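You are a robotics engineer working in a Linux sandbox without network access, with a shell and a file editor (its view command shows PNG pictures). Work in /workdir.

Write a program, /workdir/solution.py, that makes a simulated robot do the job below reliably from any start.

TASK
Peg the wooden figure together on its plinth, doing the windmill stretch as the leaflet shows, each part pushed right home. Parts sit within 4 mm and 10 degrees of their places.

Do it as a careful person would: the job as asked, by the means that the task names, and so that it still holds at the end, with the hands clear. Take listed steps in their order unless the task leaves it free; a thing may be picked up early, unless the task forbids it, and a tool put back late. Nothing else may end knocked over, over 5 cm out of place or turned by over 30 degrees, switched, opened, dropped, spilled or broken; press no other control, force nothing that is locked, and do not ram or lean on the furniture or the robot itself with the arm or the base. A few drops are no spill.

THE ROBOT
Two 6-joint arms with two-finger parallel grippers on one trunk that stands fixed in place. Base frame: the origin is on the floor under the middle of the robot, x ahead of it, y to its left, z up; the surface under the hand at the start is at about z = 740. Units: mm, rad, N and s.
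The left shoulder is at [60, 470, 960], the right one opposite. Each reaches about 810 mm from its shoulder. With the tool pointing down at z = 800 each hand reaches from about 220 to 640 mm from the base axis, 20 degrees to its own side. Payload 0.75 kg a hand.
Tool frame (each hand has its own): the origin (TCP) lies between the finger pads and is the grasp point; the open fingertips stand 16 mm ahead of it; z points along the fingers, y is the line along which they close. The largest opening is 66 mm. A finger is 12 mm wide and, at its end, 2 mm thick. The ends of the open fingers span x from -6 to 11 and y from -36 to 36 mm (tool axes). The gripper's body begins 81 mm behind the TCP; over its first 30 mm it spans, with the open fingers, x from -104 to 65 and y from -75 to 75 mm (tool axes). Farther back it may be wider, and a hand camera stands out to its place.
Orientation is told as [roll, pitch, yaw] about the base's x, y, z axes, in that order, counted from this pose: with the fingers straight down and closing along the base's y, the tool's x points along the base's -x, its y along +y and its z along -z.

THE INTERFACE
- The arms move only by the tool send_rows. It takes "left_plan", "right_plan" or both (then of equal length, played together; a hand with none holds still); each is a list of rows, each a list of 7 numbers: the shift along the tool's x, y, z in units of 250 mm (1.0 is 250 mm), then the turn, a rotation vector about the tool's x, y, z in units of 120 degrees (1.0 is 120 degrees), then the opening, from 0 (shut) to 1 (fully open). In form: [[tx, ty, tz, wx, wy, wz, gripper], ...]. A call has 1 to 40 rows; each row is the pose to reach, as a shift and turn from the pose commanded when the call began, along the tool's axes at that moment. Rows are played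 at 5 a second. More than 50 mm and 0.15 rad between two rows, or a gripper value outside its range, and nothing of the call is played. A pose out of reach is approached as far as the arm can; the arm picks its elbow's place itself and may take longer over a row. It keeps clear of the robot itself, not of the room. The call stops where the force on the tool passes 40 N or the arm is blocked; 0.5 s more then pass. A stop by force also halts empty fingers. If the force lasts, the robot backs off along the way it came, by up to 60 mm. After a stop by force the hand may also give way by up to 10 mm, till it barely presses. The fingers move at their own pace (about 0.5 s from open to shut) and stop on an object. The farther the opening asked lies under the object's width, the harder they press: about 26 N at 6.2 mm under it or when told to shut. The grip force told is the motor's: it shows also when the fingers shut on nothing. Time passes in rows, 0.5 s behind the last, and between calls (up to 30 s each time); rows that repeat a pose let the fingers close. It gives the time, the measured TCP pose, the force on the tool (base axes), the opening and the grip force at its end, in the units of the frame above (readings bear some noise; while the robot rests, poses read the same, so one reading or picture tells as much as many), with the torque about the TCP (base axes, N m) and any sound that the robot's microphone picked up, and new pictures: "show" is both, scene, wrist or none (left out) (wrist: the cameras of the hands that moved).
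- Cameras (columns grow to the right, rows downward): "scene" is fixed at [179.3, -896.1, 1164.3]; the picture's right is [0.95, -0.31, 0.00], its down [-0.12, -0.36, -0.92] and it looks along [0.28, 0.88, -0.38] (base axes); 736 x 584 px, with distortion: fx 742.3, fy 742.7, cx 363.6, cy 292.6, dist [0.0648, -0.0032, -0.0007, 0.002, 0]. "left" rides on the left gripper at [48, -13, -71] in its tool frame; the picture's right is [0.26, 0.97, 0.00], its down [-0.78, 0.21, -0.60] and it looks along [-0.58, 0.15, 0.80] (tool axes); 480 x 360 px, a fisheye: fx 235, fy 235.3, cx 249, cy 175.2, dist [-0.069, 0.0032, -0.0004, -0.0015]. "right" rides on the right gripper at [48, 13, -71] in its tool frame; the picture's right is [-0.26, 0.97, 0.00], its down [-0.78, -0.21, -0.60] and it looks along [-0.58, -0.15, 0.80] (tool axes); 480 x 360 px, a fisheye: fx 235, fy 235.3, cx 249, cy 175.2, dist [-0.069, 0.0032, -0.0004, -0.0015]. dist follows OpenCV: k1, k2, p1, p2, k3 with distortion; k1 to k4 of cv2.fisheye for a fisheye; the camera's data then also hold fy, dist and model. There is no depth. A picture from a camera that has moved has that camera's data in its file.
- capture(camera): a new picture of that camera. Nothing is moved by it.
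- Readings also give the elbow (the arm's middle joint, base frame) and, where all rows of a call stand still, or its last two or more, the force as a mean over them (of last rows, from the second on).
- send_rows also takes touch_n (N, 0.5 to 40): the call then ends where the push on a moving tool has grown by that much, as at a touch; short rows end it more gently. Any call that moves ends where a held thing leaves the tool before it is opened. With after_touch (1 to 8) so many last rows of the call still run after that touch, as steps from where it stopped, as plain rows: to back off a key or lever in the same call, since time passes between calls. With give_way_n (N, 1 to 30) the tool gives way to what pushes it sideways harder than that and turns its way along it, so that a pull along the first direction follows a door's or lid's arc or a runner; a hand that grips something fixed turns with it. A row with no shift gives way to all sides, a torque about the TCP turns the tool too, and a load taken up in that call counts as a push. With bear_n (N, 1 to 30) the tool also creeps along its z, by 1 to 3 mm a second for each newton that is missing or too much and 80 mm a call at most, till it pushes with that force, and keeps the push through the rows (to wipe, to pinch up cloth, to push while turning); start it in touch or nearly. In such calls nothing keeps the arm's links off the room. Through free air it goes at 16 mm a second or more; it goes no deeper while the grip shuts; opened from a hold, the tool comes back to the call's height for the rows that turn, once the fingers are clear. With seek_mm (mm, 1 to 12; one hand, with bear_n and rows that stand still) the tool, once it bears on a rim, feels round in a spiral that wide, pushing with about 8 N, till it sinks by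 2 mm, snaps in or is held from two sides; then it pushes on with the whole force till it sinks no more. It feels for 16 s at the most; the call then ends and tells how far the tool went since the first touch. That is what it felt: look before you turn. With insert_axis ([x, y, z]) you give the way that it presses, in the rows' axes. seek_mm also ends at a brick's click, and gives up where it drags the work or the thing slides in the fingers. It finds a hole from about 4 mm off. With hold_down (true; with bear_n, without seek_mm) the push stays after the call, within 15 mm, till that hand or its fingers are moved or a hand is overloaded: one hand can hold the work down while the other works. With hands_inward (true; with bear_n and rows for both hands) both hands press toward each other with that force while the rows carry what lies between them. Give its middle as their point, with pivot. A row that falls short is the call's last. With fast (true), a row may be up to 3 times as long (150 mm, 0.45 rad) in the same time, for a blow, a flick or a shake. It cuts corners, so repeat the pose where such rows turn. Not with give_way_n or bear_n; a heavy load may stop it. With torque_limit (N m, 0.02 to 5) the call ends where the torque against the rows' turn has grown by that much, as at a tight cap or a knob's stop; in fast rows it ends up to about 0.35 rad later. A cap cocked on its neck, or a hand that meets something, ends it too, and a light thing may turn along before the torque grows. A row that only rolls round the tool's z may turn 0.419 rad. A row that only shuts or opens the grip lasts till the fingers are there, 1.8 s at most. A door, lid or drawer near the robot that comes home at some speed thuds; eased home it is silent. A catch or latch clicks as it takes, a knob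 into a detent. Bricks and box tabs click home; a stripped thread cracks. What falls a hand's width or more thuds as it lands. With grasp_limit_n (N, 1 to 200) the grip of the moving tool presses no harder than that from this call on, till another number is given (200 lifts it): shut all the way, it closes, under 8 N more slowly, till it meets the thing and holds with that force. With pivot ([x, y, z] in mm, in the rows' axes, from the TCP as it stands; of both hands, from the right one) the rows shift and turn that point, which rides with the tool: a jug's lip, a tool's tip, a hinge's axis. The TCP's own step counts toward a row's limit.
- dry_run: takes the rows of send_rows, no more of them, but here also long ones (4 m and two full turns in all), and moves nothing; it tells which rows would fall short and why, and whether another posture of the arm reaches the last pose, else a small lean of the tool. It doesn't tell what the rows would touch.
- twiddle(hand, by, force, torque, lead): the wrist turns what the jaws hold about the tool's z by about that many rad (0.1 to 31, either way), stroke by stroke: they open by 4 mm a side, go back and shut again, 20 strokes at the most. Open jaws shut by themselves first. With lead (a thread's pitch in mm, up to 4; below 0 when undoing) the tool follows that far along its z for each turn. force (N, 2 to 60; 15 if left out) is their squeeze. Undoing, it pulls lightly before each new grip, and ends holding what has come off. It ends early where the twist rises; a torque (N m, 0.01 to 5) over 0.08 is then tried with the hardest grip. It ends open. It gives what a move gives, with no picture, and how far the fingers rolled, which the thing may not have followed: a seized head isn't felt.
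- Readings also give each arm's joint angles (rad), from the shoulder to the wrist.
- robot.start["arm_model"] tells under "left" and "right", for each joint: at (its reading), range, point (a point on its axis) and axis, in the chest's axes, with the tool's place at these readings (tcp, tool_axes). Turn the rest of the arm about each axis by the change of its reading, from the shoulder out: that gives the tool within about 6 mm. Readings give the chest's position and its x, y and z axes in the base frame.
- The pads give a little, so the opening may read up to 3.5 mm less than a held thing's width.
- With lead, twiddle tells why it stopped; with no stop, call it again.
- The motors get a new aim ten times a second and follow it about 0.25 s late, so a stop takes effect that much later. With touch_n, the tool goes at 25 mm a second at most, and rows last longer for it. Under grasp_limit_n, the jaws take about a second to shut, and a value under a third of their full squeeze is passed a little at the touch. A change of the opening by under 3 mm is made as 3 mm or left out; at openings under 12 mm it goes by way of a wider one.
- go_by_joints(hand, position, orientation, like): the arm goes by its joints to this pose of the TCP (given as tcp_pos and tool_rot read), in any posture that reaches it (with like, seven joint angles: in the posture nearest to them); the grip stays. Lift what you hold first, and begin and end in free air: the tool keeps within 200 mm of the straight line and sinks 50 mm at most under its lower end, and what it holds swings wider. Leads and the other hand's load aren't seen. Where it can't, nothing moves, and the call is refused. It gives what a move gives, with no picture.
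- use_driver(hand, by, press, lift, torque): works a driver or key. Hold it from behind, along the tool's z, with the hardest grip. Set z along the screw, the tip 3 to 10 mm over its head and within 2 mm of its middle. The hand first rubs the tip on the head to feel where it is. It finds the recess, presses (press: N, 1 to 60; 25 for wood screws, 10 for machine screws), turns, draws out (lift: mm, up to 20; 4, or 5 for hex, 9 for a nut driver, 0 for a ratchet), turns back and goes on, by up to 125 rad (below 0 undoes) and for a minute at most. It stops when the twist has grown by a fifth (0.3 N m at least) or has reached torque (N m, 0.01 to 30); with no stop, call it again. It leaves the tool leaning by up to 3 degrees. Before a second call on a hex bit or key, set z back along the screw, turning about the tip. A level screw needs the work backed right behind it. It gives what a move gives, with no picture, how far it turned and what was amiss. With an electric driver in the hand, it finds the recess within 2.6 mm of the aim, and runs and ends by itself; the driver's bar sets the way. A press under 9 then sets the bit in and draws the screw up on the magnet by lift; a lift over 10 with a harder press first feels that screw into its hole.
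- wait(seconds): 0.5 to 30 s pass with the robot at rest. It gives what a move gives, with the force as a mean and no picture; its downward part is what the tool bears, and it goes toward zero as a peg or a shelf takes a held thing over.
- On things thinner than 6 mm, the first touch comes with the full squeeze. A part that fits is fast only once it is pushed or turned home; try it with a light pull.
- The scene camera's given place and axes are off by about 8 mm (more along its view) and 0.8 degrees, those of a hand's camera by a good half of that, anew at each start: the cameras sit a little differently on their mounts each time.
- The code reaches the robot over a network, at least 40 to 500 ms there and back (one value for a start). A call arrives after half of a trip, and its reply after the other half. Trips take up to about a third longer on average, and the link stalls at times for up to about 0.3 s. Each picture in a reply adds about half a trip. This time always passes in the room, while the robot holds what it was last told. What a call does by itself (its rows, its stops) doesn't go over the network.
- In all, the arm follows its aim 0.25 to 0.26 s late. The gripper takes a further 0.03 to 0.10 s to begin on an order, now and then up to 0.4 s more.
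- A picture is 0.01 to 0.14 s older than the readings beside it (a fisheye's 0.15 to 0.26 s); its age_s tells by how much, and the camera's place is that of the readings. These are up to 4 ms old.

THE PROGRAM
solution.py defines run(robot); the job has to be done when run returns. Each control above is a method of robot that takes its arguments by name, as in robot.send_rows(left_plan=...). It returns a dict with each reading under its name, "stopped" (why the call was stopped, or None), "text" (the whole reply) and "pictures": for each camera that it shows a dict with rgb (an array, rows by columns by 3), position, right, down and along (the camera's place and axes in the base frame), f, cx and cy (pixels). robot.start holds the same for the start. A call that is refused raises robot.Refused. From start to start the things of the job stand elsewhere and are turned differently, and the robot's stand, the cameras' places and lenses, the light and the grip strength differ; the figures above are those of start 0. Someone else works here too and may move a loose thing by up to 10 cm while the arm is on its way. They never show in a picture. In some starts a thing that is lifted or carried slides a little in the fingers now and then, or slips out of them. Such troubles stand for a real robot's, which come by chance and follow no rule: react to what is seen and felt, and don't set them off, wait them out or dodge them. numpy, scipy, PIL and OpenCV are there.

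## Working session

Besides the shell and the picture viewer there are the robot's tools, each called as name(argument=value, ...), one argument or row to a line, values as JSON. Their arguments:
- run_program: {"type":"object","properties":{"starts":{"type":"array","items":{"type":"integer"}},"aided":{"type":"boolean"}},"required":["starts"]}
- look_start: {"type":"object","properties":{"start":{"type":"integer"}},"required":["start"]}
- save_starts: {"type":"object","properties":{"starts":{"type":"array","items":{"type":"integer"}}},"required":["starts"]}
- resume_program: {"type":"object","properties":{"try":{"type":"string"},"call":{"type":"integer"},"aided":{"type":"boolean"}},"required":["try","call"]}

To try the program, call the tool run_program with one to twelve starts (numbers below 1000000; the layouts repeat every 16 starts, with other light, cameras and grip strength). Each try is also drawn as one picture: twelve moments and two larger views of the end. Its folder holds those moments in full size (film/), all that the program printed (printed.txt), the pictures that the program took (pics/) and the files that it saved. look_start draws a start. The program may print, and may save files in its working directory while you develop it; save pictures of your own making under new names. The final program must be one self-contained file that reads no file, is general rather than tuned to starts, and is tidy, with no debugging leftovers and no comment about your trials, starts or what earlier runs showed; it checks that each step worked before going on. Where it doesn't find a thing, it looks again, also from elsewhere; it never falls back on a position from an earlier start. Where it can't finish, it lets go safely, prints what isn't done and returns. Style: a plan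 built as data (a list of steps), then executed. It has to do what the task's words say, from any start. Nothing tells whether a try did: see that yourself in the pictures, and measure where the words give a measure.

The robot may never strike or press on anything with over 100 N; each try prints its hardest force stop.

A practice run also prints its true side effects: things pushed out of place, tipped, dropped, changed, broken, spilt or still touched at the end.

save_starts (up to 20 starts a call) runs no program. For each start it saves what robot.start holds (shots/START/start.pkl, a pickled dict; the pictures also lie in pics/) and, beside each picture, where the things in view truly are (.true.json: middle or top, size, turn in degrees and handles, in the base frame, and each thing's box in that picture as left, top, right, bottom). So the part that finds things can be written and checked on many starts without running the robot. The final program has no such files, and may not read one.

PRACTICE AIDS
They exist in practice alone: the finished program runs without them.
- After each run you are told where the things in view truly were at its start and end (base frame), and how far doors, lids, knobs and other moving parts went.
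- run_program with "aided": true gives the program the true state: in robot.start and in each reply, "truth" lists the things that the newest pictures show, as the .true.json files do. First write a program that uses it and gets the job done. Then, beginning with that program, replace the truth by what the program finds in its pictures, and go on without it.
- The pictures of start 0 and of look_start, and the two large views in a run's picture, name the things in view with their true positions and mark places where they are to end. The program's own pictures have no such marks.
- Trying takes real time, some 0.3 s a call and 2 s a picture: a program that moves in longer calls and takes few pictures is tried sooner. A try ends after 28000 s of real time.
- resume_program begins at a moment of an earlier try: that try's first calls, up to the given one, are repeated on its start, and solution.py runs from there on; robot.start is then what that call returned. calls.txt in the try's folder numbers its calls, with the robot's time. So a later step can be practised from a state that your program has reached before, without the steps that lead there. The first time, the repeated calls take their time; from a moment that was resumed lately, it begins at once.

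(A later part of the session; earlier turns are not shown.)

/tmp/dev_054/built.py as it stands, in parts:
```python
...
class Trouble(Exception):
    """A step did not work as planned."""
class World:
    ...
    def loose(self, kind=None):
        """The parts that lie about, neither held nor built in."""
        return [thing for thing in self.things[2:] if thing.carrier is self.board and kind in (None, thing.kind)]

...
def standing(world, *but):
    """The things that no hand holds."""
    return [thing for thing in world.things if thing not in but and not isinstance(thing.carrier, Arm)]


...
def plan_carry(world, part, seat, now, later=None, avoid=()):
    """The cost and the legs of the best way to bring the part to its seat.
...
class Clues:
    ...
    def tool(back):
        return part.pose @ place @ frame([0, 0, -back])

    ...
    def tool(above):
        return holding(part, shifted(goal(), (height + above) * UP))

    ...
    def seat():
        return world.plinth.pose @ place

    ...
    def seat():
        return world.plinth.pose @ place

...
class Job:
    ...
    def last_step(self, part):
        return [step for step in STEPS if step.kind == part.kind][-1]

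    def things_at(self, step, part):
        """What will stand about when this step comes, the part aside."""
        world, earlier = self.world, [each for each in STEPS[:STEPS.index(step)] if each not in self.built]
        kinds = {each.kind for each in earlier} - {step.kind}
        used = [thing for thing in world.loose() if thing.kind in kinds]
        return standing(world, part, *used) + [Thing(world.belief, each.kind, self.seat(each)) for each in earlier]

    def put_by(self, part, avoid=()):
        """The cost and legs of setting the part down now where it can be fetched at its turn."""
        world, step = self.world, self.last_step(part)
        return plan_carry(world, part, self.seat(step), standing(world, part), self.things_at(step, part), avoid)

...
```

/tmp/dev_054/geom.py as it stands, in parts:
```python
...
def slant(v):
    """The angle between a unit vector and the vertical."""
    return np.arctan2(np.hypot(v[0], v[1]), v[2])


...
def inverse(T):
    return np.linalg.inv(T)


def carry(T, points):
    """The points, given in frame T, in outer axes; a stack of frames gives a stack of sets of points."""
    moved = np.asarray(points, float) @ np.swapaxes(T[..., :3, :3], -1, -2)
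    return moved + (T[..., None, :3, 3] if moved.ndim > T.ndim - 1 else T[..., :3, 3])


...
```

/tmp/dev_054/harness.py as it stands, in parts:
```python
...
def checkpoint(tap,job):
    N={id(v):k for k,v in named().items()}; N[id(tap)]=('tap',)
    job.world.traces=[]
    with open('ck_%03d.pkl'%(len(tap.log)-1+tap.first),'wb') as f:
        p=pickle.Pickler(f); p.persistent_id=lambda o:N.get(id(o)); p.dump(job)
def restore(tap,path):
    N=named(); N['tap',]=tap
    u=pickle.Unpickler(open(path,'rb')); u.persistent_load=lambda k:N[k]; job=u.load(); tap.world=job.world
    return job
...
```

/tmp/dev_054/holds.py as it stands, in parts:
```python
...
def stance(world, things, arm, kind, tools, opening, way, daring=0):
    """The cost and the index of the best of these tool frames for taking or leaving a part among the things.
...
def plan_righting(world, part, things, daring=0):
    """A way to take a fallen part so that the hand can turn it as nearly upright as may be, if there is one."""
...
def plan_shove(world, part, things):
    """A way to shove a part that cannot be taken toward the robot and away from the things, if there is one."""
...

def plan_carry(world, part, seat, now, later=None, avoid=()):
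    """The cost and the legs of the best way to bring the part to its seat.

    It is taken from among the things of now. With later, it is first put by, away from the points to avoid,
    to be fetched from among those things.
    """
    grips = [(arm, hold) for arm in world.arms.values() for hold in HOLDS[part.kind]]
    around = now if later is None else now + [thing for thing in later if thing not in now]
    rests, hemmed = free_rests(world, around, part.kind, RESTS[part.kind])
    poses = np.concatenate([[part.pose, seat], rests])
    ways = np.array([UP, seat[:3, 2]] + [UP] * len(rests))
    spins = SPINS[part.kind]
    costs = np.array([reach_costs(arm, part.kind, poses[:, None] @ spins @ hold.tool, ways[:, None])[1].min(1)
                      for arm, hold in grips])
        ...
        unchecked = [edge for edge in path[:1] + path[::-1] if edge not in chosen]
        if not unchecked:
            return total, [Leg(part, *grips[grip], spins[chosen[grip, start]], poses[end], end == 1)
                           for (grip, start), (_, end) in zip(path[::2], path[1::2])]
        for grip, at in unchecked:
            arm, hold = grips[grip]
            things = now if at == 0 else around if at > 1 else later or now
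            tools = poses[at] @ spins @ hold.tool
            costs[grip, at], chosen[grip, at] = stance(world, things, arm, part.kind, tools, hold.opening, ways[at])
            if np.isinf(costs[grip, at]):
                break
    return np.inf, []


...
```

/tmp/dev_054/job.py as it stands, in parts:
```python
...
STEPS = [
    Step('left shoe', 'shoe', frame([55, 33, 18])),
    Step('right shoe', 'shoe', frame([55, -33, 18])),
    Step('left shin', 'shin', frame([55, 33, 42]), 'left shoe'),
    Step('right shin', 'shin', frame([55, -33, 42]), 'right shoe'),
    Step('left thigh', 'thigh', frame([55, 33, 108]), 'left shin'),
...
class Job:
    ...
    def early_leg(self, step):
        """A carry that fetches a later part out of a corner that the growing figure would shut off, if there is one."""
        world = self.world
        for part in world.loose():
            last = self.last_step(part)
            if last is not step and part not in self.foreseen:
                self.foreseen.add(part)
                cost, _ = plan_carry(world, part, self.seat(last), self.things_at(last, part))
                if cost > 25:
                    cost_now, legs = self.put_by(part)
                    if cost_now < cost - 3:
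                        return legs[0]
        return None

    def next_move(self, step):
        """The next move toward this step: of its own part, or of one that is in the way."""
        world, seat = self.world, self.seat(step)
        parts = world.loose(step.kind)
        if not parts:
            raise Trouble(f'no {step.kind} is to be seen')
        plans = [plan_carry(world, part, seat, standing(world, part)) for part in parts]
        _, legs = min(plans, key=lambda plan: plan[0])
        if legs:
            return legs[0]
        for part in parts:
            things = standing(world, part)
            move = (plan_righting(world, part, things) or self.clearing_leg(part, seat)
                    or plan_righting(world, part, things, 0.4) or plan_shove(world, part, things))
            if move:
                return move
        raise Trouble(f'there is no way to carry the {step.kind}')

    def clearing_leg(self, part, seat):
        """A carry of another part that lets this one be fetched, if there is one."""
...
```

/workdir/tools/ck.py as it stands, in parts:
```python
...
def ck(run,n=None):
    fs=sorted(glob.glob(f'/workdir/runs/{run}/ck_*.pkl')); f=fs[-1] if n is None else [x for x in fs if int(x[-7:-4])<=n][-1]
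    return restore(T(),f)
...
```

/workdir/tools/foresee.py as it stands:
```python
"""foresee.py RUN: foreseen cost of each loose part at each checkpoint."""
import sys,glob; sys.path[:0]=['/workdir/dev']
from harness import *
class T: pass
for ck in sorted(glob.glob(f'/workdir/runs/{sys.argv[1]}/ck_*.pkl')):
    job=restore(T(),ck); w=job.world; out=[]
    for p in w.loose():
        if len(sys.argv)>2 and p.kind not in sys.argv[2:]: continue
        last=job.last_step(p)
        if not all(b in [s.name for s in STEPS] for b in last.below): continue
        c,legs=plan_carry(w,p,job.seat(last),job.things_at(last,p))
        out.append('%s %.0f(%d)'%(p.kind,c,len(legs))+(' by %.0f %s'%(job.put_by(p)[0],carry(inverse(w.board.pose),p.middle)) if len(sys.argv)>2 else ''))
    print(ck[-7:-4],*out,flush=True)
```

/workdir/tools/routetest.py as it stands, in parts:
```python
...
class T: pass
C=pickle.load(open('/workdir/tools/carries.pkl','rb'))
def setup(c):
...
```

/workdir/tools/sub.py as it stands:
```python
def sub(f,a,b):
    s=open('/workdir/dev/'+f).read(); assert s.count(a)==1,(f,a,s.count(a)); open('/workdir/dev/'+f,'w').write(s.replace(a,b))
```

```bash
cd /workdir && cat dev/harness.py && ls runs/054_start191/ | head -50 && (time python3 tools/foresee.py 054_start191 head) 2>&1 | tail -40
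```

```text
"""Development only: runs the built program with logging."""
import pickle, time, os, sys, traceback, numpy as np, cv2
import built as B
from built import *
KIND={'toy shoe':'shoe','figure shin':'shin','figure thigh':'thigh','hip block':'hip block','pegged arm':'pegged arm','figure trunk':'trunk','wristband arm':'wristband arm','figure head':'head','weighted plinth':'plinth'}
np.set_printoptions(precision=1,suppress=True,linewidth=200)
class Tap:
    def __init__(s,robot):
        s._r=robot; s.start=robot.start; s.Refused=robot.Refused; s.log=[('start',{},robot.start)]; s.last=robot.start; s.f=open('notes.txt','w'); s.goal=None; s.truth=robot.start.get('truth',[]); s.time=0; s.views=[]; s.world=None
    def __getattr__(s,name):
        def call(**k):
            r=getattr(s._r,name)(**k); s.log.append((name,k,{**r,'pictures':{n:{**p,'rgb':None} for n,p in r.get('pictures',{}).items()}})); s.last=r; s.time=r.get('time',s.time)
            if r.get('truth'): s.truth=r['truth']
            if r.get('stopped'): s.say('   STOP',r['stopped'])
            if name=='send_rows':
                x=[l for l in r['text'].split('\n') if l and not l.startswith(('left','right','chest','time','stop'))]
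                if x: s.say('   TEXT',x)
            return r
        return call
    def say(s,*a): print('[%d]'%(len(s.log)-1),*a,file=s.f,flush=True)
    def keep(s,v):
        with open('views.pkl','ab') as f: pickle.dump(v,f)
    def save(s):
        for _,_,r in s.log:
            for p in r.get('pictures',{}).values():
                p['rgb']=None
        import resource; s.say('PEAK MB',resource.getrusage(resource.RUSAGE_SELF).ru_maxrss//1024,'CPU',int(time.process_time()))
        pickle.dump(s.log,open('log.pkl','wb'))
def truth_pose(t):
    k=KIND[t['name']]; R=rot_z(np.radians(t['yaw']+90))
    p=np.array(t['centre'])-R@(SHAPES[k].centre if k!='trunk' else [38,0,0]); p[2]=t['foot_top_z'][0]
    return frame(p,R)
def overlay(view,traces,s=2):
    im=cv2.resize(np.asarray(view.picture['rgb']),None,fx=s,fy=s,interpolation=cv2.INTER_CUBIC)
    edge=cv2.resize(view.clear,None,fx=s,fy=s,interpolation=cv2.INTER_NEAREST); im[cv2.morphologyEx(edge,cv2.MORPH_GRADIENT,np.ones((2,2)))>0]=(0,160,160)
    for t in traces:
        if t.view is not view or not len(t.points): continue
        ok=(np.abs(t.misses())<t.leeway)&(t.worth>.2)
        for u,g in zip(np.rint((view.project(carry(t.thing.pose,t.points))+.5)*s-.5).astype(int),ok):
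            cv2.rectangle(im,(int(u[0]),int(u[1])),(int(u[0])+1,int(u[1])+1),(0,255,0) if g else (255,0,255),-1)
    return im
def rel(pose,seat):
    T=inverse(seat)@pose
    return np.r_[T[:3,3],np.degrees([T[0,2],T[1,2],np.arctan2(T[1,0],T[0,0])])]
def true_of(tap,part):
    c=[t for t in tap.truth if KIND.get(t['name'])==part.kind]
    if not c: return ''
    t=min(c,key=lambda t:np.linalg.norm(t['centre']-part.middle)); return 'true %s yaw%d tilt%d foot%d'%(np.array(t['centre']).astype(int),t['yaw']+90,t['tilt'],t['foot_top_z'][0])
def wrap(owner,name,before=None,after=None):
    old=getattr(owner,name)
    def new(*a,**k):
        if before: before(*a,**k)
        r=old(*a,**k)
        if after: after(r,*a,**k)
        return r
    setattr(owner,name,new)
def instrument(tap):
    os.makedirs('ov',exist_ok=True); S=dict(part=None,goal=None,press=False)
    def state(): 
        p=S['part']
        if p is None: return ''
        s='%s mid%s'%(p.kind,p.middle)
        if S['goal']: s+=' rel%s'%rel(p.pose,S['goal']())
        elif not isinstance(p.carrier,Arm): s+=' tilt%.1f'%np.degrees(np.arccos(min(1,p.pose[2,2])))
        if isinstance(p.carrier,Arm): s+=' grip%s'%(gap(p.place,S['grip'])*[1,1,1,57,57,57])
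        return s
    def absorbed(tr,self,views,*a,**k):
        if self is not tap.world.belief or S.get('quiet'): return
        for i,v in enumerate(views):
            if tap.world: tap.keep(dict(call=len(tap.log)-1,camera=[n for n,c in tap.world.cameras.items() if c is v.camera][0],picture={k:(x if k!='rgb' else cv2.imencode('.png',np.asarray(x))[1].tobytes()) for k,x in v.picture.items()},pose=v.pose,clear=np.packbits(v.clear),green=v.green,things=[(t.kind,t.pose) for t in tap.world.things]))
            cv2.imwrite('ov/%03d_%d.jpg'%(len(tap.log)-1,i),overlay(v,tr,2 if v.fisheye else 1)[...,::-1],[cv2.IMWRITE_JPEG_QUALITY,85])
        m=' '.join('%d/%d'%(t.matches(),len(t.points)) for t in tr if t.thing is S['part'])
        bad=' '.join('%s:%d/%d'%(t.thing.kind[:6],t.matches(),len(t.points)) for t in tr if t.thing is not S['part'] and len(t.points)>30 and t.matches()<.3*len(t.points))
        tap.say('   look',m,state(),true_of(tap,S['part']) if S['part'] else '','BAD '+bad if bad else '')
    wrap(Belief,'absorb',after=absorbed)
    wrap(View,'__init__',after=lambda r,v,p,*a:setattr(v,'picture',p))
    wrap(World,'__init__',after=lambda r,w,*a:setattr(tap,'world',w))
    def taking(w,leg,*a):
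        part=leg.part
        S.update(part=part,goal=None,grip=inverse(leg.spin@leg.hold.tool))
        tap.say('== take',part.kind,leg.arm.hand,'tilt',int(round(np.degrees(slant(-leg.hold.tool[:3,2])))),'flip'*int(leg.hold.risk in (2,6)),'at',tuple(int(x) for x in np.rint(carry(leg.hold.tool,[2,0,9]))),'t=%d'%tap.time,'->','seat' if leg.final else 'any' if leg.rest is None else leg.rest[:3,3])
    wrap(B,'shove',lambda w,p:(S.update(part=p.part,goal=None),tap.say('== SHOVE',p.part.kind,p.arm.hand,p.shift)))
    if os.path.exists('/workdir/dev/drops.txt'):
        odds=eval(open('/workdir/dev/drops.txt').read()); rng=np.random.default_rng(); old_travel=B.travel; done=[]
        def travel(w,arm,goal):
            k=arm.held and arm.held.kind
            if k and k not in done and len(done)<odds['most'] and rng.random()<odds.get(k,odds['any']):
                done.append(k); P=subdivided(np.array([arm.q,*route(w,arm,goal)]),10,.04); w.move(arm,P[:max(1,int(len(P)*rng.uniform(.3,.92)**2))][::-3][::-1],26)
                tap.say('INJECT DROP',k,arm.held.middle); w.set_fingers(arm,66); w.set_fingers(arm,0); w.set_fingers(arm,0); raise Trouble('injected')
            old_travel(w,arm,goal)
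        B.travel=travel
    wrap(B,'grasp',taking,lambda r,w,leg,*a:tap.say('   holds',leg.arm.opening,'grip',[x[2][leg.arm.hand+'_grip_force'] for x in tap.log[-3:] if x[0]=='send_rows']))
    wrap(B,'bring_over',lambda w,arm,goal,*a:(S.update(goal=goal),tap.say(' - bring')))
    wrap(B,'lower',lambda w,arm,*a,**k:S.update(free=arm.force),lambda r,w,arm,pose,h:tap.say('   LOWER',h,'-> %.1f'%r,mouth_from(arm.held,pose)[:2],'F',arm.force-S['free'],state()))
    wrap(World,'inch',lambda w,arm,goal,*a:S.update(q=arm.q),lambda r,w,arm,goal,*a:tap.say('   inch',gap(arm.pose,goal)*[1,1,1,57,57,57],'dq',(arm.q-S['q'])*1000,'ov%.1f'%overload(arm.q,arm.held and arm.held.kind)))
    wrap(B,'push_home',after=lambda r,*a:tap.say('   PUSH',r))
    wrap(B,'put_away',lambda *a:tap.say('PUT AWAY'))
    wrap(Job,'judge',after=lambda r,j,v,s,g:(r is None or not is_home(s.kind,r,j.seat(s))) and tap.say('   judge',s.name,None if r is None else rel(r,j.seat(s))))
    wrap(B,'let_go',lambda *a:tap.say(' - let go'),lambda r,w,*a:tap.say('   plinth',rel(w.plinth.pose,w.board.pose),true_of(tap,w.plinth)))
    wrap(B,'find_part',after=lambda r,w,views,kind,*a:tap.say('   find',kind,'%.2f'%r[0],len(views),'views',carry(r[1],SHAPES[kind].centre),'tilt %.0f'%np.degrees(np.arccos(min(1,r[1][2,2]))),true_of(tap,Thing(None,kind,r[1]))))
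    wrap(World,'reconsider',lambda w,v,*a:S.update(was=inverse(w.plinth.pose)@v[0].pose,quiet=True),lambda r,w,v,s,d:(S.update(quiet=False),r and tap.say('   RECONSIDER',len(d),gap(inverse(w.plinth.pose)@v[0].pose,S['was'])*[1,1,1,57,57,57],'%.2f %d'%w.seen(w.plinth),state())))
    wrap(B,'refit',after=lambda r,*a:tap.say('   REFIT %.2f'%r[1]))
    wrap(Job,'inspect',lambda j:tap.say('INSPECT'),lambda r,j:[tap.say('   built',s.name,rel(p.pose,j.seat(s))[:5],true_of(tap,p)) for s,p in j.built.items() if np.abs(rel(p.pose,j.seat(s))[:5]).max()>1.5])
    wrap(B,'reseat',lambda *a:tap.say('RESEAT'))
    wrap(B,'watch_neck',after=lambda r,w,arm:tap.say('   neck',rel(arm.held.pose,r)[:5],'sway',(inverse(w.plinth.pose)@r-STEPS[-1].place)[:3,3]))
    wrap(Trouble,'__init__',lambda e,m:tap.say('TROUBLE',m))
    B.print=lambda *a:(tap.say(traceback.format_exc()) if sys.exc_info()[0] not in (None,Trouble) else 0, 'trouble' in a[0] or print(*a))
    wrap(Job,'check',lambda *a:S.update(part=None,goal=None))
    wrap(B,'plan_carry',lambda *a:S.update(t=time.process_time()),lambda r,w,part,*a:(r[0]>25 or time.process_time()-S['t']>5) and tap.say('   plan',part.kind,'%.0f'%r[0],len(r[1]),'legs','%.0fs'%(time.process_time()-S['t'])))
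    return S
def named():
    N={('shape',k):v for k,v in SHAPES.items()}
    N.update({('step',i):s for i,s in enumerate(STEPS)})
    return N
def checkpoint(tap,job):
    N={id(v):k for k,v in named().items()}; N[id(tap)]=('tap',)
    job.world.traces=[]
    with open('ck_%03d.pkl'%(len(tap.log)-1+tap.first),'wb') as f:
        p=pickle.Pickler(f); p.persistent_id=lambda o:N.get(id(o)); p.dump(job)
def restore(tap,path):
    N=named(); N['tap',]=tap
    u=pickle.Unpickler(open(path,'rb')); u.persistent_load=lambda k:N[k]; job=u.load(); tap.world=job.world
    return job
def run_logged(robot):
    tap=Tap(robot); instrument(tap); tap.first=0
    wrap(Job,'check',lambda job,*a:checkpoint(tap,job))
    try:
        if os.path.exists('/workdir/dev/raw.py'): exec(open('/workdir/dev/raw.py').read(),dict(vars(B),tap=tap))
        elif robot.start.get('time',1)>0 and os.path.exists('/workdir/dev/resume.txt'):
            path=open('/workdir/dev/resume.txt').read().strip(); n=int(path[-7:-4]); tap.log+=[('skip',{},{})]*n
            job=restore(tap,path); hook='/workdir/dev/hook.py'
            if os.path.exists(hook): exec(open(hook).read(),dict(vars(B),**dict(B=B,os=os,true_of=true_of,rel=rel,job=job,world=job.world,tap=tap)))
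            else: B.survey=lambda w:0; job.work(); print([s.name for s in job.undone()])
        elif os.path.exists('/workdir/dev/hook.py'):
            world=World(tap); job=Job(world); survey(world); exec(open('/workdir/dev/hook.py').read(),dict(vars(B),**dict(B=B,os=os,true_of=true_of,rel=rel,job=job,world=world,tap=tap)))
        else: B.run(tap)
    except Exception: tap.say(traceback.format_exc()); print('FAILED')
    finally: tap.save()

def load_views(path):
    out=[]
    with open(path,'rb') as f:
        while f.peek(1):
            v=pickle.load(f); out+=v if isinstance(v,list) else [v]
    return out
calls.txt
ck_022.pkl
ck_151.pkl
ck_193.pkl
ck_235.pkl
ck_283.pkl
ck_327.pkl
ck_364.pkl
ck_422.pkl
ck_465.pkl
ck_510.pkl
ck_543.pkl
ck_586.pkl
ck_623.pkl
ck_638.pkl
ck_642.pkl
ck_643.pkl
ck_644.pkl
ck_645.pkl
ck_646.pkl
film
film.png
log.pkl
notes.txt
ov
pics
printed.txt
solution.py
views.pkl
022 head 19(1) by 18 [164.6  -0.8  30.9]
151 head 20(1) by 18 [163.4  -1.9  31.2]
193 head inf(0) by 18 [163.2  -1.9  31.2]
235 head inf(0) by 19 [163.3  -1.8  31.2]
283 head inf(0) by 26 [163.4  -1.8  31.2]
327 head inf(0) by inf [163.5  -1.7  31.2]
364 head inf(0) by inf [163.4  -1.7  31.2]
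422 head inf(0) by inf [163.4  -1.8  31.2]
465 head inf(0) by inf [163.3  -1.8  31.2]
510 head inf(0) by inf [163.4  -1.7  31.2]
543 head inf(0) by inf [163.4  -1.7  31.2]
586 head inf(0) by inf [163.5  -1.9  31.2]
623 head inf(0) by inf [163.5  -1.8  31.2]
638
642 head inf(0) by inf [174.   67.6  18.1]
643 head inf(0) by inf [174.3  67.5  18.2]
644 head inf(0) by inf [174.3  67.5  18.2]
645 head inf(0) by inf [174.3  67.5  18.2]
646 head inf(0) by inf [174.4  67.5  18.2]

real	0m39.351s
user	0m36.826s
sys	0m0.272s
```

```bash
cd /workdir && cat dev/room.py dev/world.py
```

```text
from world import *

# ---------------------------------------------------------------- keeping clear

ROOMY, CRUISE, INSET, STAND_FRONT = 22, 168, 80, 190
SKINS = {kind: thinned(shape.points, 7) for kind, shape in SHAPES.items() if kind != 'board'}


def surroundings(world, points, slim):
    """Distance from the table, the leaflets behind the board, the things beside it and the robot's stand."""
    x, y, z = np.moveaxis(carry(inverse(world.board.pose), points), -1, 0)
    over_board = (np.abs(x - BOARD_MIDDLE[0]) < BOARD_HALF[0] + 3) & (np.abs(y - BOARD_MIDDLE[1]) < BOARD_HALF[1] + 3)
    ground = np.where(over_board, z, z + BOARD_THICKNESS)
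    leaflets = 0.87 * (215 + 60 * slim + 0.55 * z - x)
    beside = np.maximum(y + 345 + 60 * slim, z - 45)
    stand = np.maximum(points[..., 0] - STAND_FRONT, points[..., 2] - 840)
    return np.minimum(np.minimum(ground, leaflets), np.minimum(beside, stand))


def room_from(things, points, radii):
    """The least distance of each set of balls from these things."""
    room = np.full(points.shape[:-1], ROOMY + 5.0)
    for thing in things:
        local = carry(inverse(thing.pose), points)
        near = np.maximum(thing.shape.low - local, local - thing.shape.high).max(-1) - radii < ROOMY + 5
        if near.any():
            gaps = thing.shape.distance(local[near]) - np.broadcast_to(radii, near.shape)[near]
            room[near] = np.minimum(room[near], gaps)
    return room.min(-1)


def room_for(world, things, points, radii):
    return np.minimum((surroundings(world, points, radii == 0) - radii).min(-1), room_from(things, points, radii))


def standing(world, *but):
    """The things that no hand holds."""
    return [thing for thing in world.things if thing not in but and not isinstance(thing.carrier, Arm)]


def room_between(points, radii, others, other_radii):
    big, other_big = radii > 0, other_radii > 0
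    others = np.concatenate([others[other_big], thinned(others[~other_big], 25)])
    other_radii = np.r_[other_radii[other_big], np.full(len(others) - other_big.sum(), 14)]
    keep = big | (np.arange(len(radii)) % 4 == 0)
    far = cdist(points[:, keep].reshape(-1, 3), others) - other_radii
    return (far.min(1).reshape(len(points), -1) - radii[keep]).min(1)


def with_load(arm, q, opening, load):
    points, radii = arm.balls(q, opening)
    if load is not None:
        kind, grip = load
        points = np.concatenate([points, carry(arm.pose_at(q) @ grip, SKINS[kind])], 1)
        radii = np.r_[radii, np.zeros(len(SKINS[kind]))]
    return points, radii


def kind_held(arm):
    return None if arm.held is None else arm.held.kind


def load_of(arm):
    return None if arm.held is None else (arm.held.kind, arm.held.place)


def room_of(world, arm, q):
    """The room that the arm and its load have in each posture, the other arm standing as it does."""
    other = world.other(arm)
    points, radii = with_load(arm, q, arm.opening, load_of(arm))
    others, other_radii = with_load(other, other.q[None], other.opening, load_of(other))
    return np.minimum(room_for(world, standing(world), points, radii),
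                      room_between(points, radii, others[0], other_radii) - 15)


# ---------------------------------------------------------------- routes

JOINT_REACH = np.array([600, 600, 450, 200, 230, 110])


def way_length(a, b):
    return np.linalg.norm((b - a) * JOINT_REACH, axis=-1)


def inward(world, points):
    """The level shifts that bring these points well over the board, where what falls stays on the table."""
    local = carry(inverse(world.board.pose), points)[..., :2] - BOARD_MIDDLE
    return (np.clip(local, INSET - BOARD_HALF, BOARD_HALF - INSET) - local) @ world.board.pose[:3, :2].T


def overhang(world, arm, q):
    """How far the hand's load is beyond the place from which it would still fall on the board."""
    outside = np.linalg.norm(inward(world, arm.pose_at(q)[..., :3, 3]), axis=-1) - INSET + 30
    return np.maximum(0, outside) * (arm.held is not None)


def ways_out(world, arm, q):
    """Postures with the tool drawn up and back from where q has it, and, with a load, in over the board."""
    tool = arm.pose_at(q)
    shifts = [np.array([0, 0, up]) - back * tool[:3, 2] for back in (0, 50, 110) for up in (0, 50, 95, 140, 200)]
    shift = inward(world, tool[:3, 3])
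    if arm.held is not None and shift.any():
        shifts += [np.array([0, 0, up]) + share * shift for share in (0.5, 1) for up in (0, 25, 50, 95, 140)]
    return [way for way in arm.joints_for(shifted(tool, np.array(shifts[1:]))) if joint_margin(way) > -0.05]


def tucked(world, arm, q):
    """Roomy postures with the shoulder angle of q: some close by, and some in which the shoulder can lift."""
    sizes = world.rng.uniform(0.2, 1, (1500, 1)) * (0.25, 0, 0.3, 0.9, 0.8, 0.4)
    near = np.clip(q + world.rng.normal(size=sizes.shape) * sizes, JOINT_LOW, JOINT_HIGH)
    near[:, 1], postures = q[1], []
    costs = way_length(near, q) + 15 * overhang(world, arm, near)
    for weight in (0, 4000):
        best = near[np.argsort(costs + weight * overload(near, kind_held(arm)))[:200:2]]
        postures.extend(best[room_of(world, arm, best) > ROOMY][::2][:10])
    return postures


def way_costs(world, arm, postures, strain):
    """The cost of going straight from each posture to each other, the shoulder lifting an overload up to strain."""
    def awkwardness(q):
        at = arm.pose_at(q)[..., :3, 3]
        height = at[..., 2] - hang - world.board.pose[2, 3]
        outward = np.linalg.norm(inward(world, at), axis=-1)
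        exposure = np.maximum(0, height - CRUISE) / 30 + outward * np.abs(height + 20) / 300
        if kind_held(arm) == 'trunk':
            exposure += 6 * np.maximum(0, 0.7 - (arm.pose_at(q) @ arm.held.place)[..., 2, 2])
        return np.maximum(0, CRUISE - height) / 20 + exposure * (arm.held is not None) + overhang(world, arm, q) / 3

    hang = 0 if arm.held is None else arm.pose[2, 3] - carry(arm.held.pose, SKINS[arm.held.kind])[:, 2].min()
    a, b = np.broadcast_arrays(postures[:, None], postures)
    ends, between = awkwardness(postures), awkwardness(0.72 * a + 0.28 * b)
    awkward = (ends[:, None] + ends + 5 * (between + between.T)) / 12
    toil = np.max([overload(q, kind_held(arm)) for q in (a, (a + b) / 2, b)], 0) * ((a - b)[..., 1] > 0.01)
    return np.where(toil > strain, np.inf, way_length(a, b) * (1 + awkward) + 20000 * toil + 60)


def drawn_in(world, arm, path):
    """Postures beside those of the path in which the load overhangs, with the load farther in over the board."""
    q = subdivided(path, 15, 0.1)
    q = q[overhang(world, arm, q) > 5]
    if not len(q):
        return []
    tools = arm.pose_at(q[world.rng.integers(len(q), size=120)])
    shares, jitters = world.rng.uniform(0, 1, (120, 1)), world.rng.normal(0, 25, (120, 3))
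    near = arm.joints_for(shifted(tools, shares * (inward(world, tools[:, :3, 3]) + jitters)))
    near = near[joint_margin(near) > -0.05]
    return near[room_of(world, arm, near) > 12][:40] if len(near) else []


def route(world, arm, goal):
    """Corners of a clear joint path to the goal: above the parts, tight only near its ends, easy on the shoulder."""
    start, rng = arm.q, world.rng
    at_start, at_goal = room_of(world, arm, np.array([start, goal]))
    nodes, clear, blocked = [start, goal, *ways_out(world, arm, start), *ways_out(world, arm, goal)], set(), set()

    def is_clear(a, b):
        q = np.linspace(a, b, int(way_length(a, b) / 14) + 2)
        needed = np.minimum(at_start + 0.15 * way_length(q, start), at_goal + 0.15 * way_length(q, goal)) - 3
        needed = np.minimum(needed, ROOMY)
        return all((room_of(world, arm, q[i::3]) >= needed[i::3]).all() for i in range(min(3, len(q))))

    def search(strain, tries):
        postures = np.array(nodes)
        costs = way_costs(world, arm, postures, strain)
        for _ in range(tries):
            for pair in blocked:
                costs[pair] = costs[pair[::-1]] = np.inf
            far, before = dijkstra(costs.T, indices=1, return_predecessors=True)
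            if np.isinf(far[0]):
                break
            order = [0]
            while order[-1] != 1:
                order.append(before[order[-1]])
            for pair in zip(order[:-1], order[1:]):
                if pair not in clear and not is_clear(*postures[list(pair)]):
                    blocked.add(pair)
                    break
                clear.add(pair)
            else:
                return list(postures[order])
        return []

    for extra, strain in ((0, 0.2), (20, 0.2), (20, 0.25), (40, 0.4), (80, 0.6), (100, np.inf)):
        for end in (start, goal):
            if overload(end, kind_held(arm)) > 0:
                nodes.extend(tucked(world, arm, end))
        if extra:
            centres = np.linspace(start, goal, 5)[rng.integers(5, size=extra * 2)] - (0, 0.35, 0, 0, 0, 0)
            fresh = np.clip(rng.normal(centres, (0.3, 0.35, 0.4, 0.4, 0.4, 0.4)), JOINT_LOW, JOINT_HIGH)
            nodes.extend(fresh[room_of(world, arm, fresh) > ROOMY][:extra])
        path = search(strain, 100 + 6 * extra)
        if path:
            break
    else:
        raise Trouble(f'there is no clear way for the {arm.hand} arm')
    for _ in range(3):
        safer = drawn_in(world, arm, path)
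        if len(safer):
            nodes.extend(safer)
            path = search(strain, 150) or path
    return np.array(path[1:])


def travel(world, arm, goal):
    world.move(arm, route(world, arm, goal), 26 if arm.held else 36, rest=2, corners=True)
from arm import *

# ---------------------------------------------------------------- the robot and what it sees


class Trouble(Exception):
    """A step did not work as planned."""


class World:
    """The robot, its cameras and the kit, kept up to date from every reply and picture."""

    def __init__(self, robot):
        self.robot, self.belief, self.rng = robot, Belief(), np.random.default_rng(0)
        self.arms = {hand: Arm(self.belief, hand, robot.start) for hand in ('left', 'right')}
        self.cameras = {hand: arm.camera for hand, arm in self.arms.items()}
        scene = told_pose(robot.start['pictures']['scene'])
        self.cameras['scene'] = Thing(self.belief, 'camera', scene, doubt(8, 0.012))
        self.greens, self.highlights = {}, dict.fromkeys(self.cameras, 10)
        self.things, self.traces, self.failed_grips = [], [], []
        self.board = self.plinth = None

    def other(self, arm):
        return self.arms['left' if arm.hand == 'right' else 'right']

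    def add(self, kind, carrier, pose, deviations):
        place = pose if carrier is None else inverse(carrier.pose) @ pose
        self.things.append(Thing(self.belief, kind, place, deviations, carrier))
        return self.things[-1]

    def loose(self, kind=None):
        """The parts that lie about, neither held nor built in."""
        return [thing for thing in self.things[2:] if thing.carrier is self.board and kind in (None, thing.kind)]

    def figure(self):
        """The parts that are built in."""
        return [thing for thing in self.things if thing.carrier is self.plinth]

    def view(self, name, picture=None, masked=True):
        """A picture of that camera, brightened if the camera is a dim one, with the robot taken out of it."""
        if picture is None:
            picture = self.robot.capture(camera=name)['pictures'][name]
        self.highlights[name] = max(self.highlights[name], np.percentile(np.mean(picture['rgb'], -1), 97))
        view = View(picture, self.cameras[name], self.greens.get(name), max(1, 150 / self.highlights[name]))
        for arm in self.arms.values():
            if arm.hand != name:
                centres, radii = arm.balls(arm.q[None], arm.opening)
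                view.mask_balls(np.c_[centres[0], radii + 4][radii > 0])
            for finger in arm.fingers if masked else ():
                points, levels = finger.shape.points, finger.shape.lofts[0].levels
                for low, high in zip(levels[:-1], levels[1:]):
                    view.mask(carry(finger.pose, points[(low <= points[:, 2]) & (points[:, 2] <= high)]), 2)
        return view

    def coarse_guess(self, view):
        """The errors with which the board's green and the plinth's black mat best fill their places in the view."""
        things, eye, covariance = (self.board, self.plinth), view.pose[:3, 3], self.belief.covariance
        link = np.concatenate([self.belief.link(view, thing) for thing in things])
        variances, ways = np.linalg.eigh(link @ covariance @ link.T)
        ways, deviations = ways[:, variances > 1e-7], np.sqrt(variances[variances > 1e-7])
        rows, columns = (7 * index for index in np.nonzero(view.clear[::7, ::7]))
        rays, chance = view.rays(np.c_[columns, rows]).astype(np.float32), view.chance(rows, columns)
        # What is dark or coloured may stand before the board; the white table does not.
        as_board, as_mat = 1.2 * chance[GREEN] - 0.8 * chance[WHITE] - 0.2, 0.6 * chance[BLACK] - chance[GREEN] - 0.3

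        def covered(index, draws, height, middle, half):
            pose, steps = things[index].pose, (draws * deviations @ ways.T)[:, 6 * index:6 * index + 6]
            turns = Rotation.from_rotvec(steps[:, 3:]).as_matrix()
            back = inverse(frame(pose[:3, 3] + steps[:, :3], turns @ pose[:3, :3]))
            start, way = carry(back, eye).astype(np.float32)[..., None], back[:, :3, :3].astype(np.float32) @ rays.T
            spots = start[:, :2] + way[:, :2] * (height - start[:, 2:]) / np.minimum(way[:, 2:], -1e-3)
            return (np.abs(spots[:, 0] - middle[0]) < half[0]) & (np.abs(spots[:, 1] - middle[1]) < half[1])

        draws = np.zeros((1, len(deviations)))
        for size in (1.1, 0.6, 0.4, 0.25, 0.15, 0.1, 0.06, 0.03):
            more = np.repeat(draws, 400 // len(draws), 0)
            draws = np.concatenate([draws, more + size * self.rng.normal(size=more.shape)])
            green = covered(0, draws, 0, BOARD_MIDDLE, BOARD_HALF) & ~covered(1, draws, 8, (0, 0), (97, 77))
            fits = green @ as_board + covered(1, draws, 18, (0, 0), (85, 65)) @ as_mat - np.square(draws).sum(1)
            draws = draws[np.argsort(-fits)[:10]]
        return covariance @ link.T @ ways @ (draws[0] / deviations)

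    def absorb(self, views):
        """Corrects the belief by the views; one in which the plinth may lie far off is first fitted by colours."""
        link = self.belief.link(views[0], self.plinth)[:3]
        far = np.linalg.norm(self.plinth.middle - views[0].pose[:3, 3])
        scatter = np.sqrt(np.trace(link @ self.belief.covariance @ link.T)) / far
        reach, guess = (10, self.coarse_guess(views[0])) if scatter * views[0].focal[0] > 8 else (24, 0)
        self.traces = self.belief.absorb(views, self.things, self.things, reach, guess)
        return views

    def look(self, *names, enough=0.35):
        """Takes and absorbs views; where a hand finds less than enough of the plinth's edges, its arm is doubted."""
        self.board.loosen(doubt([0.05, 0.05, 0], [0, 0, 1e-4]))
        views = self.absorb([self.view(name) for name in names])
        share, count = self.seen(self.plinth, views[0])
        if names[0] in self.arms and share < enough and count > 50:
            arm = self.arms[names[0]]
            self.reconsider(views, arm.slots, np.r_[arm.LASTING / 3, arm.LOCAL * 2])
        return views

    def reconsider(self, views, slots, deviations):
        """Doubts these errors anew, if the views last absorbed then fit clearly better; tells whether they do."""
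        matches = sum(trace.matches() for trace in self.traces)
        self.belief.retract()
        covariance = self.belief.covariance.copy()
        self.belief.fade(slots, 1, deviations)
        self.absorb(views)
        if sum(trace.matches() for trace in self.traces) > 1.15 * matches + 15:
            return True
        self.belief.retract()
        self.belief.covariance = covariance
        self.absorb(views)
        return False

    def seen(self, thing, view=None):
        """The share of the thing's edges that the last look, or this view of it, found, and how many were in sight."""
        traces = [trace for trace in self.traces if trace.thing is thing and view in (None, trace.view)]
        count = sum(len(trace.points) for trace in traces)
        return sum(trace.matches() for trace in traces) / max(count, 1), count

    def lacks(self, thing):
        """Whether the last look should have shown the thing, and did not."""
        share, count = self.seen(thing)
        return share < 0.15 and count > 25

    def find_fingers(self, arm):
        """Learns how the hand's camera sits on its mount from where it sees the fingers."""
        view = self.view(arm.hand, masked=False)
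        self.belief.absorb([view], arm.fingers, arm.fingers)

    def send(self, arm, rows, **options):
        reply = self.robot.send_rows(**{arm.hand + '_plan': rows}, **options)
        for each in self.arms.values():
            each.read(reply)
        return reply

    def follow(self, arm, aims):
        """Sends the joint aims after the first, which is the present one."""
        for first in range(0, len(aims) - 1, 40):
            stopped = self.send(arm, arm.rows(aims[first], aims[first + 1:first + 41]))['stopped']
            if stopped:
                arm.slack = np.zeros(6)
                raise Trouble(f'the {arm.hand} arm stopped: {stopped}')
            if arm.held is not None and arm.opening < EMPTY:
                raise Trouble(f'the {arm.held.kind} has left the fingers')

    def move(self, arm, path, pace=30, rest=1, corners=False):
        """Leads the arm along a joint path at this many millimetres a row."""
        aims = arm.aims(subdivided(np.array([arm.q, *np.repeat(path, 1 + corners, 0)]), pace, pace / 250))
        self.follow(arm, np.concatenate([aims[:1], subdivided(aims, 45, 0.135), np.repeat(aims[-1:], rest, 0)]))

    def line(self, arm, goal):
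        """The joint path that takes the tool straight to the goal."""
        step = gap(goal, arm.pose)
        count = int(max(np.linalg.norm(step[:3]) / 10, np.linalg.norm(step[3:]) / 0.05)) + 1
        path = arm.joints_for(np.array([nudged(arm.pose, step * (i + 1) / count) for i in range(count)]))
        if joint_margin(path).min() < -0.13 or np.abs(np.diff([arm.q, *path], axis=0)).max() > 0.7:
            raise Trouble(f'the {arm.hand} arm cannot reach that far')
        return path

    def glide(self, arm, goal, pace=12):
        self.move(arm, self.line(arm, goal), pace)

    def inch(self, arm, goal, askew=np.inf, stiffness=15):
        """A short glide without the shoulder, whose friction is too coarse; gives how far each joint trails its aim.

        Where that would leave the tool more than askew radians off, the shoulder has to take part.
        """
        q = arm.joints_near(goal, arm.q[1], stiffness)
        if stride(arm.pose_at(q), goal)[1] > askew:
            self.glide(arm, goal, 3)
            return arm.slack
        aims = arm.aims(subdivided(np.array([arm.q, q]), 2, 0.015))
        aims[1:, 1], arm.slack[1] = arm.q[1], 0
        self.follow(arm, np.concatenate([aims, aims[-1:]]))
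        return aims[-1] - arm.q

    def set_fingers(self, arm, opening, **options):
        arm.opening_asked = float(np.clip(opening, 0, FULL_OPENING))
        return self.send(arm, arm.rows(arm.q, np.array([arm.q] * 2)), **options)
```

```bash
cd /workdir && cat > tools/foresee0.py <<'EOF'
"""foresee0.py RUN...: foreseen cost and put-by cost of each loose part at the first checkpoint."""
import sys,glob; sys.path[:0]=['/workdir/dev']
from harness import *
class T: pass
for run in sys.argv[1:]:
    ck=sorted(glob.glob(f'{run}/ck_*.pkl'))[0]
    job=restore(T(),ck); w=job.world; out=[]
    for p in w.loose():
        last=job.last_step(p)
        c,legs=plan_carry(w,p,job.seat(last),job.things_at(last,p))
        if c>12: out.append('%s %.0f(%d) by %.0f;'%(p.kind,c,len(legs),job.put_by(p)[0]))
    print(run.split('start')[-1],int(run.split('start')[-1])%16,*out,flush=True)
EOF
ls -d runs/05[34]_*; (python3 tools/foresee0.py runs/054_* > /tmp/f54.txt &  python3 tools/foresee0.py runs/053_* > /tmp/f53.txt; wait); cat /tmp/f54.txt /tmp/f53.txt
```

```text
runs/053_start1056
runs/053_start1068
runs/053_start1073
runs/053_start163
runs/053_start2017
runs/053_start2019
runs/053_start2024
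runs/053_start2028
runs/053_start2041
runs/054_start176
runs/054_start178
runs/054_start180
runs/054_start181
runs/054_start183
runs/054_start184
runs/054_start186
runs/054_start187
runs/054_start190
runs/054_start191
176 0 trunk 16(2) by 22; head inf(0) by 18;
178 2 shin 16(2) by 16;
180 4 trunk 21(2) by 54; hip block 24(2) by 25; thigh 15(2) by 15;
181 5 shoe 26(2) by 26; hip block 25(2) by 25; shoe 29(2) by 29;
183 7 trunk 20(2) by 49; hip block 24(2) by 23; thigh inf(0) by inf; shoe 22(2) by 22; shin 15(2) by 15; shoe 28(2) by 28;
184 8 trunk 25(1) by 38; shoe 22(2) by 22;
186 10 trunk 37(2) by 93; thigh 15(2) by 15; shin 15(2) by 15; shoe 12(1) by 18; shoe 17(2) by 17;
187 11 thigh inf(0) by inf; shoe 12(1) by 21; shoe 19(2) by 19;
190 14 trunk 18(2) by 18; thigh 15(2) by 15; shoe 13(1) by 22;
191 15 trunk 21(2) by 42; thigh 29(2) by 29; head 19(1) by 18; shoe 15(1) by 20;
1056 0 trunk 16(2) by 24; head inf(0) by 18;
1068 12 trunk 25(2) by 25; hip block 22(2) by 22; thigh 26(2) by 26; shin 15(2) by 15; shoe 18(2) by 18; shoe 24(2) by 24;
1073 1 trunk 43(2) by 74; thigh 15(1) by 22; hip block 20(2) by 19; shoe 27(2) by 27;
163 3 trunk 45(2) by 47; hip block inf(0) by 29; thigh 15(2) by 15; shoe 15(1) by 19;
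2017 1 trunk 45(2) by 76; hip block 20(2) by 20; thigh 15(1) by 22; shoe 26(2) by 26;
2019 3 trunk 45(2) by 47; hip block inf(0) by 28; thigh 15(2) by 15; shoe 14(1) by 22;
2024 8 trunk 23(1) by 35;
2028 12 trunk 24(2) by 24; hip block 22(2) by 22; shin 15(2) by 15; shoe 18(2) by 18; shoe 24(2) by 24; thigh 26(2) by 26;
2041 9 trunk 23(2) by 23; hip block 22(2) by 21; thigh 15(2) by 15; shin 24(2) by 21;
```

```bash
cd /workdir && cat > /tmp/e.py <<'EOF'
import sys; sys.path[:0]=['/workdir/tools']
from sub import sub
sub('job.py','''                cost, _ = plan_carry(world, part, self.seat(last), self.things_at(last, part))
                if cost > 25:
                    cost_now, legs = self.put_by(part)
                    if cost_now < cost - 3:
                        return legs[0]
''','''                cost_then, legs_then = plan_carry(world, part, self.seat(last), self.things_at(last, part))
                if cost_then > 14:
                    cost_now, legs = self.put_by(part)
                    if cost_now - 7 * (len(legs) - len(legs_then)) < cost_then - 4:
                        return legs[0]
''')
sub('job.py','''    def next_move(self, step):
        """The next move toward this step: of its own part, or of one that is in the way."""
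        world, seat = self.world, self.seat(step)
        parts = world.loose(step.kind)
        if not parts:
            raise Trouble(f'no {step.kind} is to be seen')
        plans = [plan_carry(world, part, seat, standing(world, part)) for part in parts]
        _, legs = min(plans, key=lambda plan: plan[0])
        if legs:
            return legs[0]
        for part in parts:
            things = standing(world, part)
            move = (plan_righting(world, part, things) or self.clearing_leg(part, seat)
                    or plan_righting(world, part, things, 0.4) or plan_shove(world, part, things))
            if move:
                return move
        raise Trouble(f'there is no way to carry the {step.kind}')
''','''    def first_leg(self, parts, seat, daring=0):
        """The first carry on the best way of one of these parts to the seat, if there is one."""
        plans = [plan_carry(self.world, part, seat, standing(self.world, part), daring=daring) for part in parts]
        return next(iter(min(plans, key=lambda plan: plan[0])[1]), None)

    def next_move(self, step):
        """The next move toward this step: of its own part, or of one that is in the way."""
        world, seat = self.world, self.seat(step)
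        parts = world.loose(step.kind)
        if not parts:
            raise Trouble(f'no {step.kind} is to be seen')
        move = self.first_leg(parts, seat)
        for part in parts:
            things = standing(world, part)
            move = (move or plan_righting(world, part, things) or self.clearing_leg(part, seat)
                    or self.first_leg([part], seat, 0.6) or plan_righting(world, part, things, 0.4)
                    or plan_shove(world, part, things))
        if move is None:
            raise Trouble(f'there is no way to carry the {step.kind}')
        return move
''')
sub('holds.py','''def plan_carry(world, part, seat, now, later=None, avoid=()):
    """The cost and the legs of the best way to bring the part to its seat.

    It is taken from among the things of now. With later, it is first put by, away from the points to avoid,
    to be fetched from among those things.
''','''def plan_carry(world, part, seat, now, later=None, avoid=(), daring=0):
    """The cost and the legs of the best way to bring the part to its seat.

    It is taken from among the things of now, with this much daring. With later, it is first put by, away from
    the points to avoid, to be fetched from among those things.
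''')
sub('holds.py','''            costs[grip, at], chosen[grip, at] = stance(world, things, arm, part.kind, tools, hold.opening, ways[at])
''','''            costs[grip, at], chosen[grip, at] = stance(world, things, arm, part.kind, tools, hold.opening, ways[at],
                                                       daring * (at == 0))
''')
EOF
python3 /tmp/e.py && python3 tools/build.py && cat > /tmp/t.py <<'EOF'
import sys,glob; sys.path[:0]=['/workdir/dev']
from harness import *
class T: pass
job=restore(T(),'/workdir/runs/054_start191/ck_022.pkl'); w=job.world
leg=job.early_leg(STEPS[0]); print(leg and (leg.part.kind,leg.arm.hand,carry(inverse(w.board.pose),leg.rest[:3,3])))
job=restore(T(),'/workdir/runs/054_start191/ck_623.pkl'); w=job.world
for d in (0,.2,.4,.6,1):
    p=w.loose('head')[0]; c,l=plan_carry(w,p,job.seat(STEPS[-1]),standing(w,p),daring=d); print(d,c,[(x.arm.hand,np.degrees(slant(-x.hold.tool[:3,2]))) for x in l])
print(job.next_move(STEPS[-1]))
EOF
python3 /tmp/t.py
```

```text
2591 lines
('head', 'right', array([-65., 120.,   0.]))
0 inf []
0.2 12.686537382509453 [('right', np.float64(45.0))]
0.4 12.686537382509453 [('right', np.float64(45.0))]
0.6 12.686537382509453 [('right', np.float64(45.0))]
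1 12.686537382509453 [('right', np.float64(45.0))]
<built.Leg object at 0x7f489311ff70>
```

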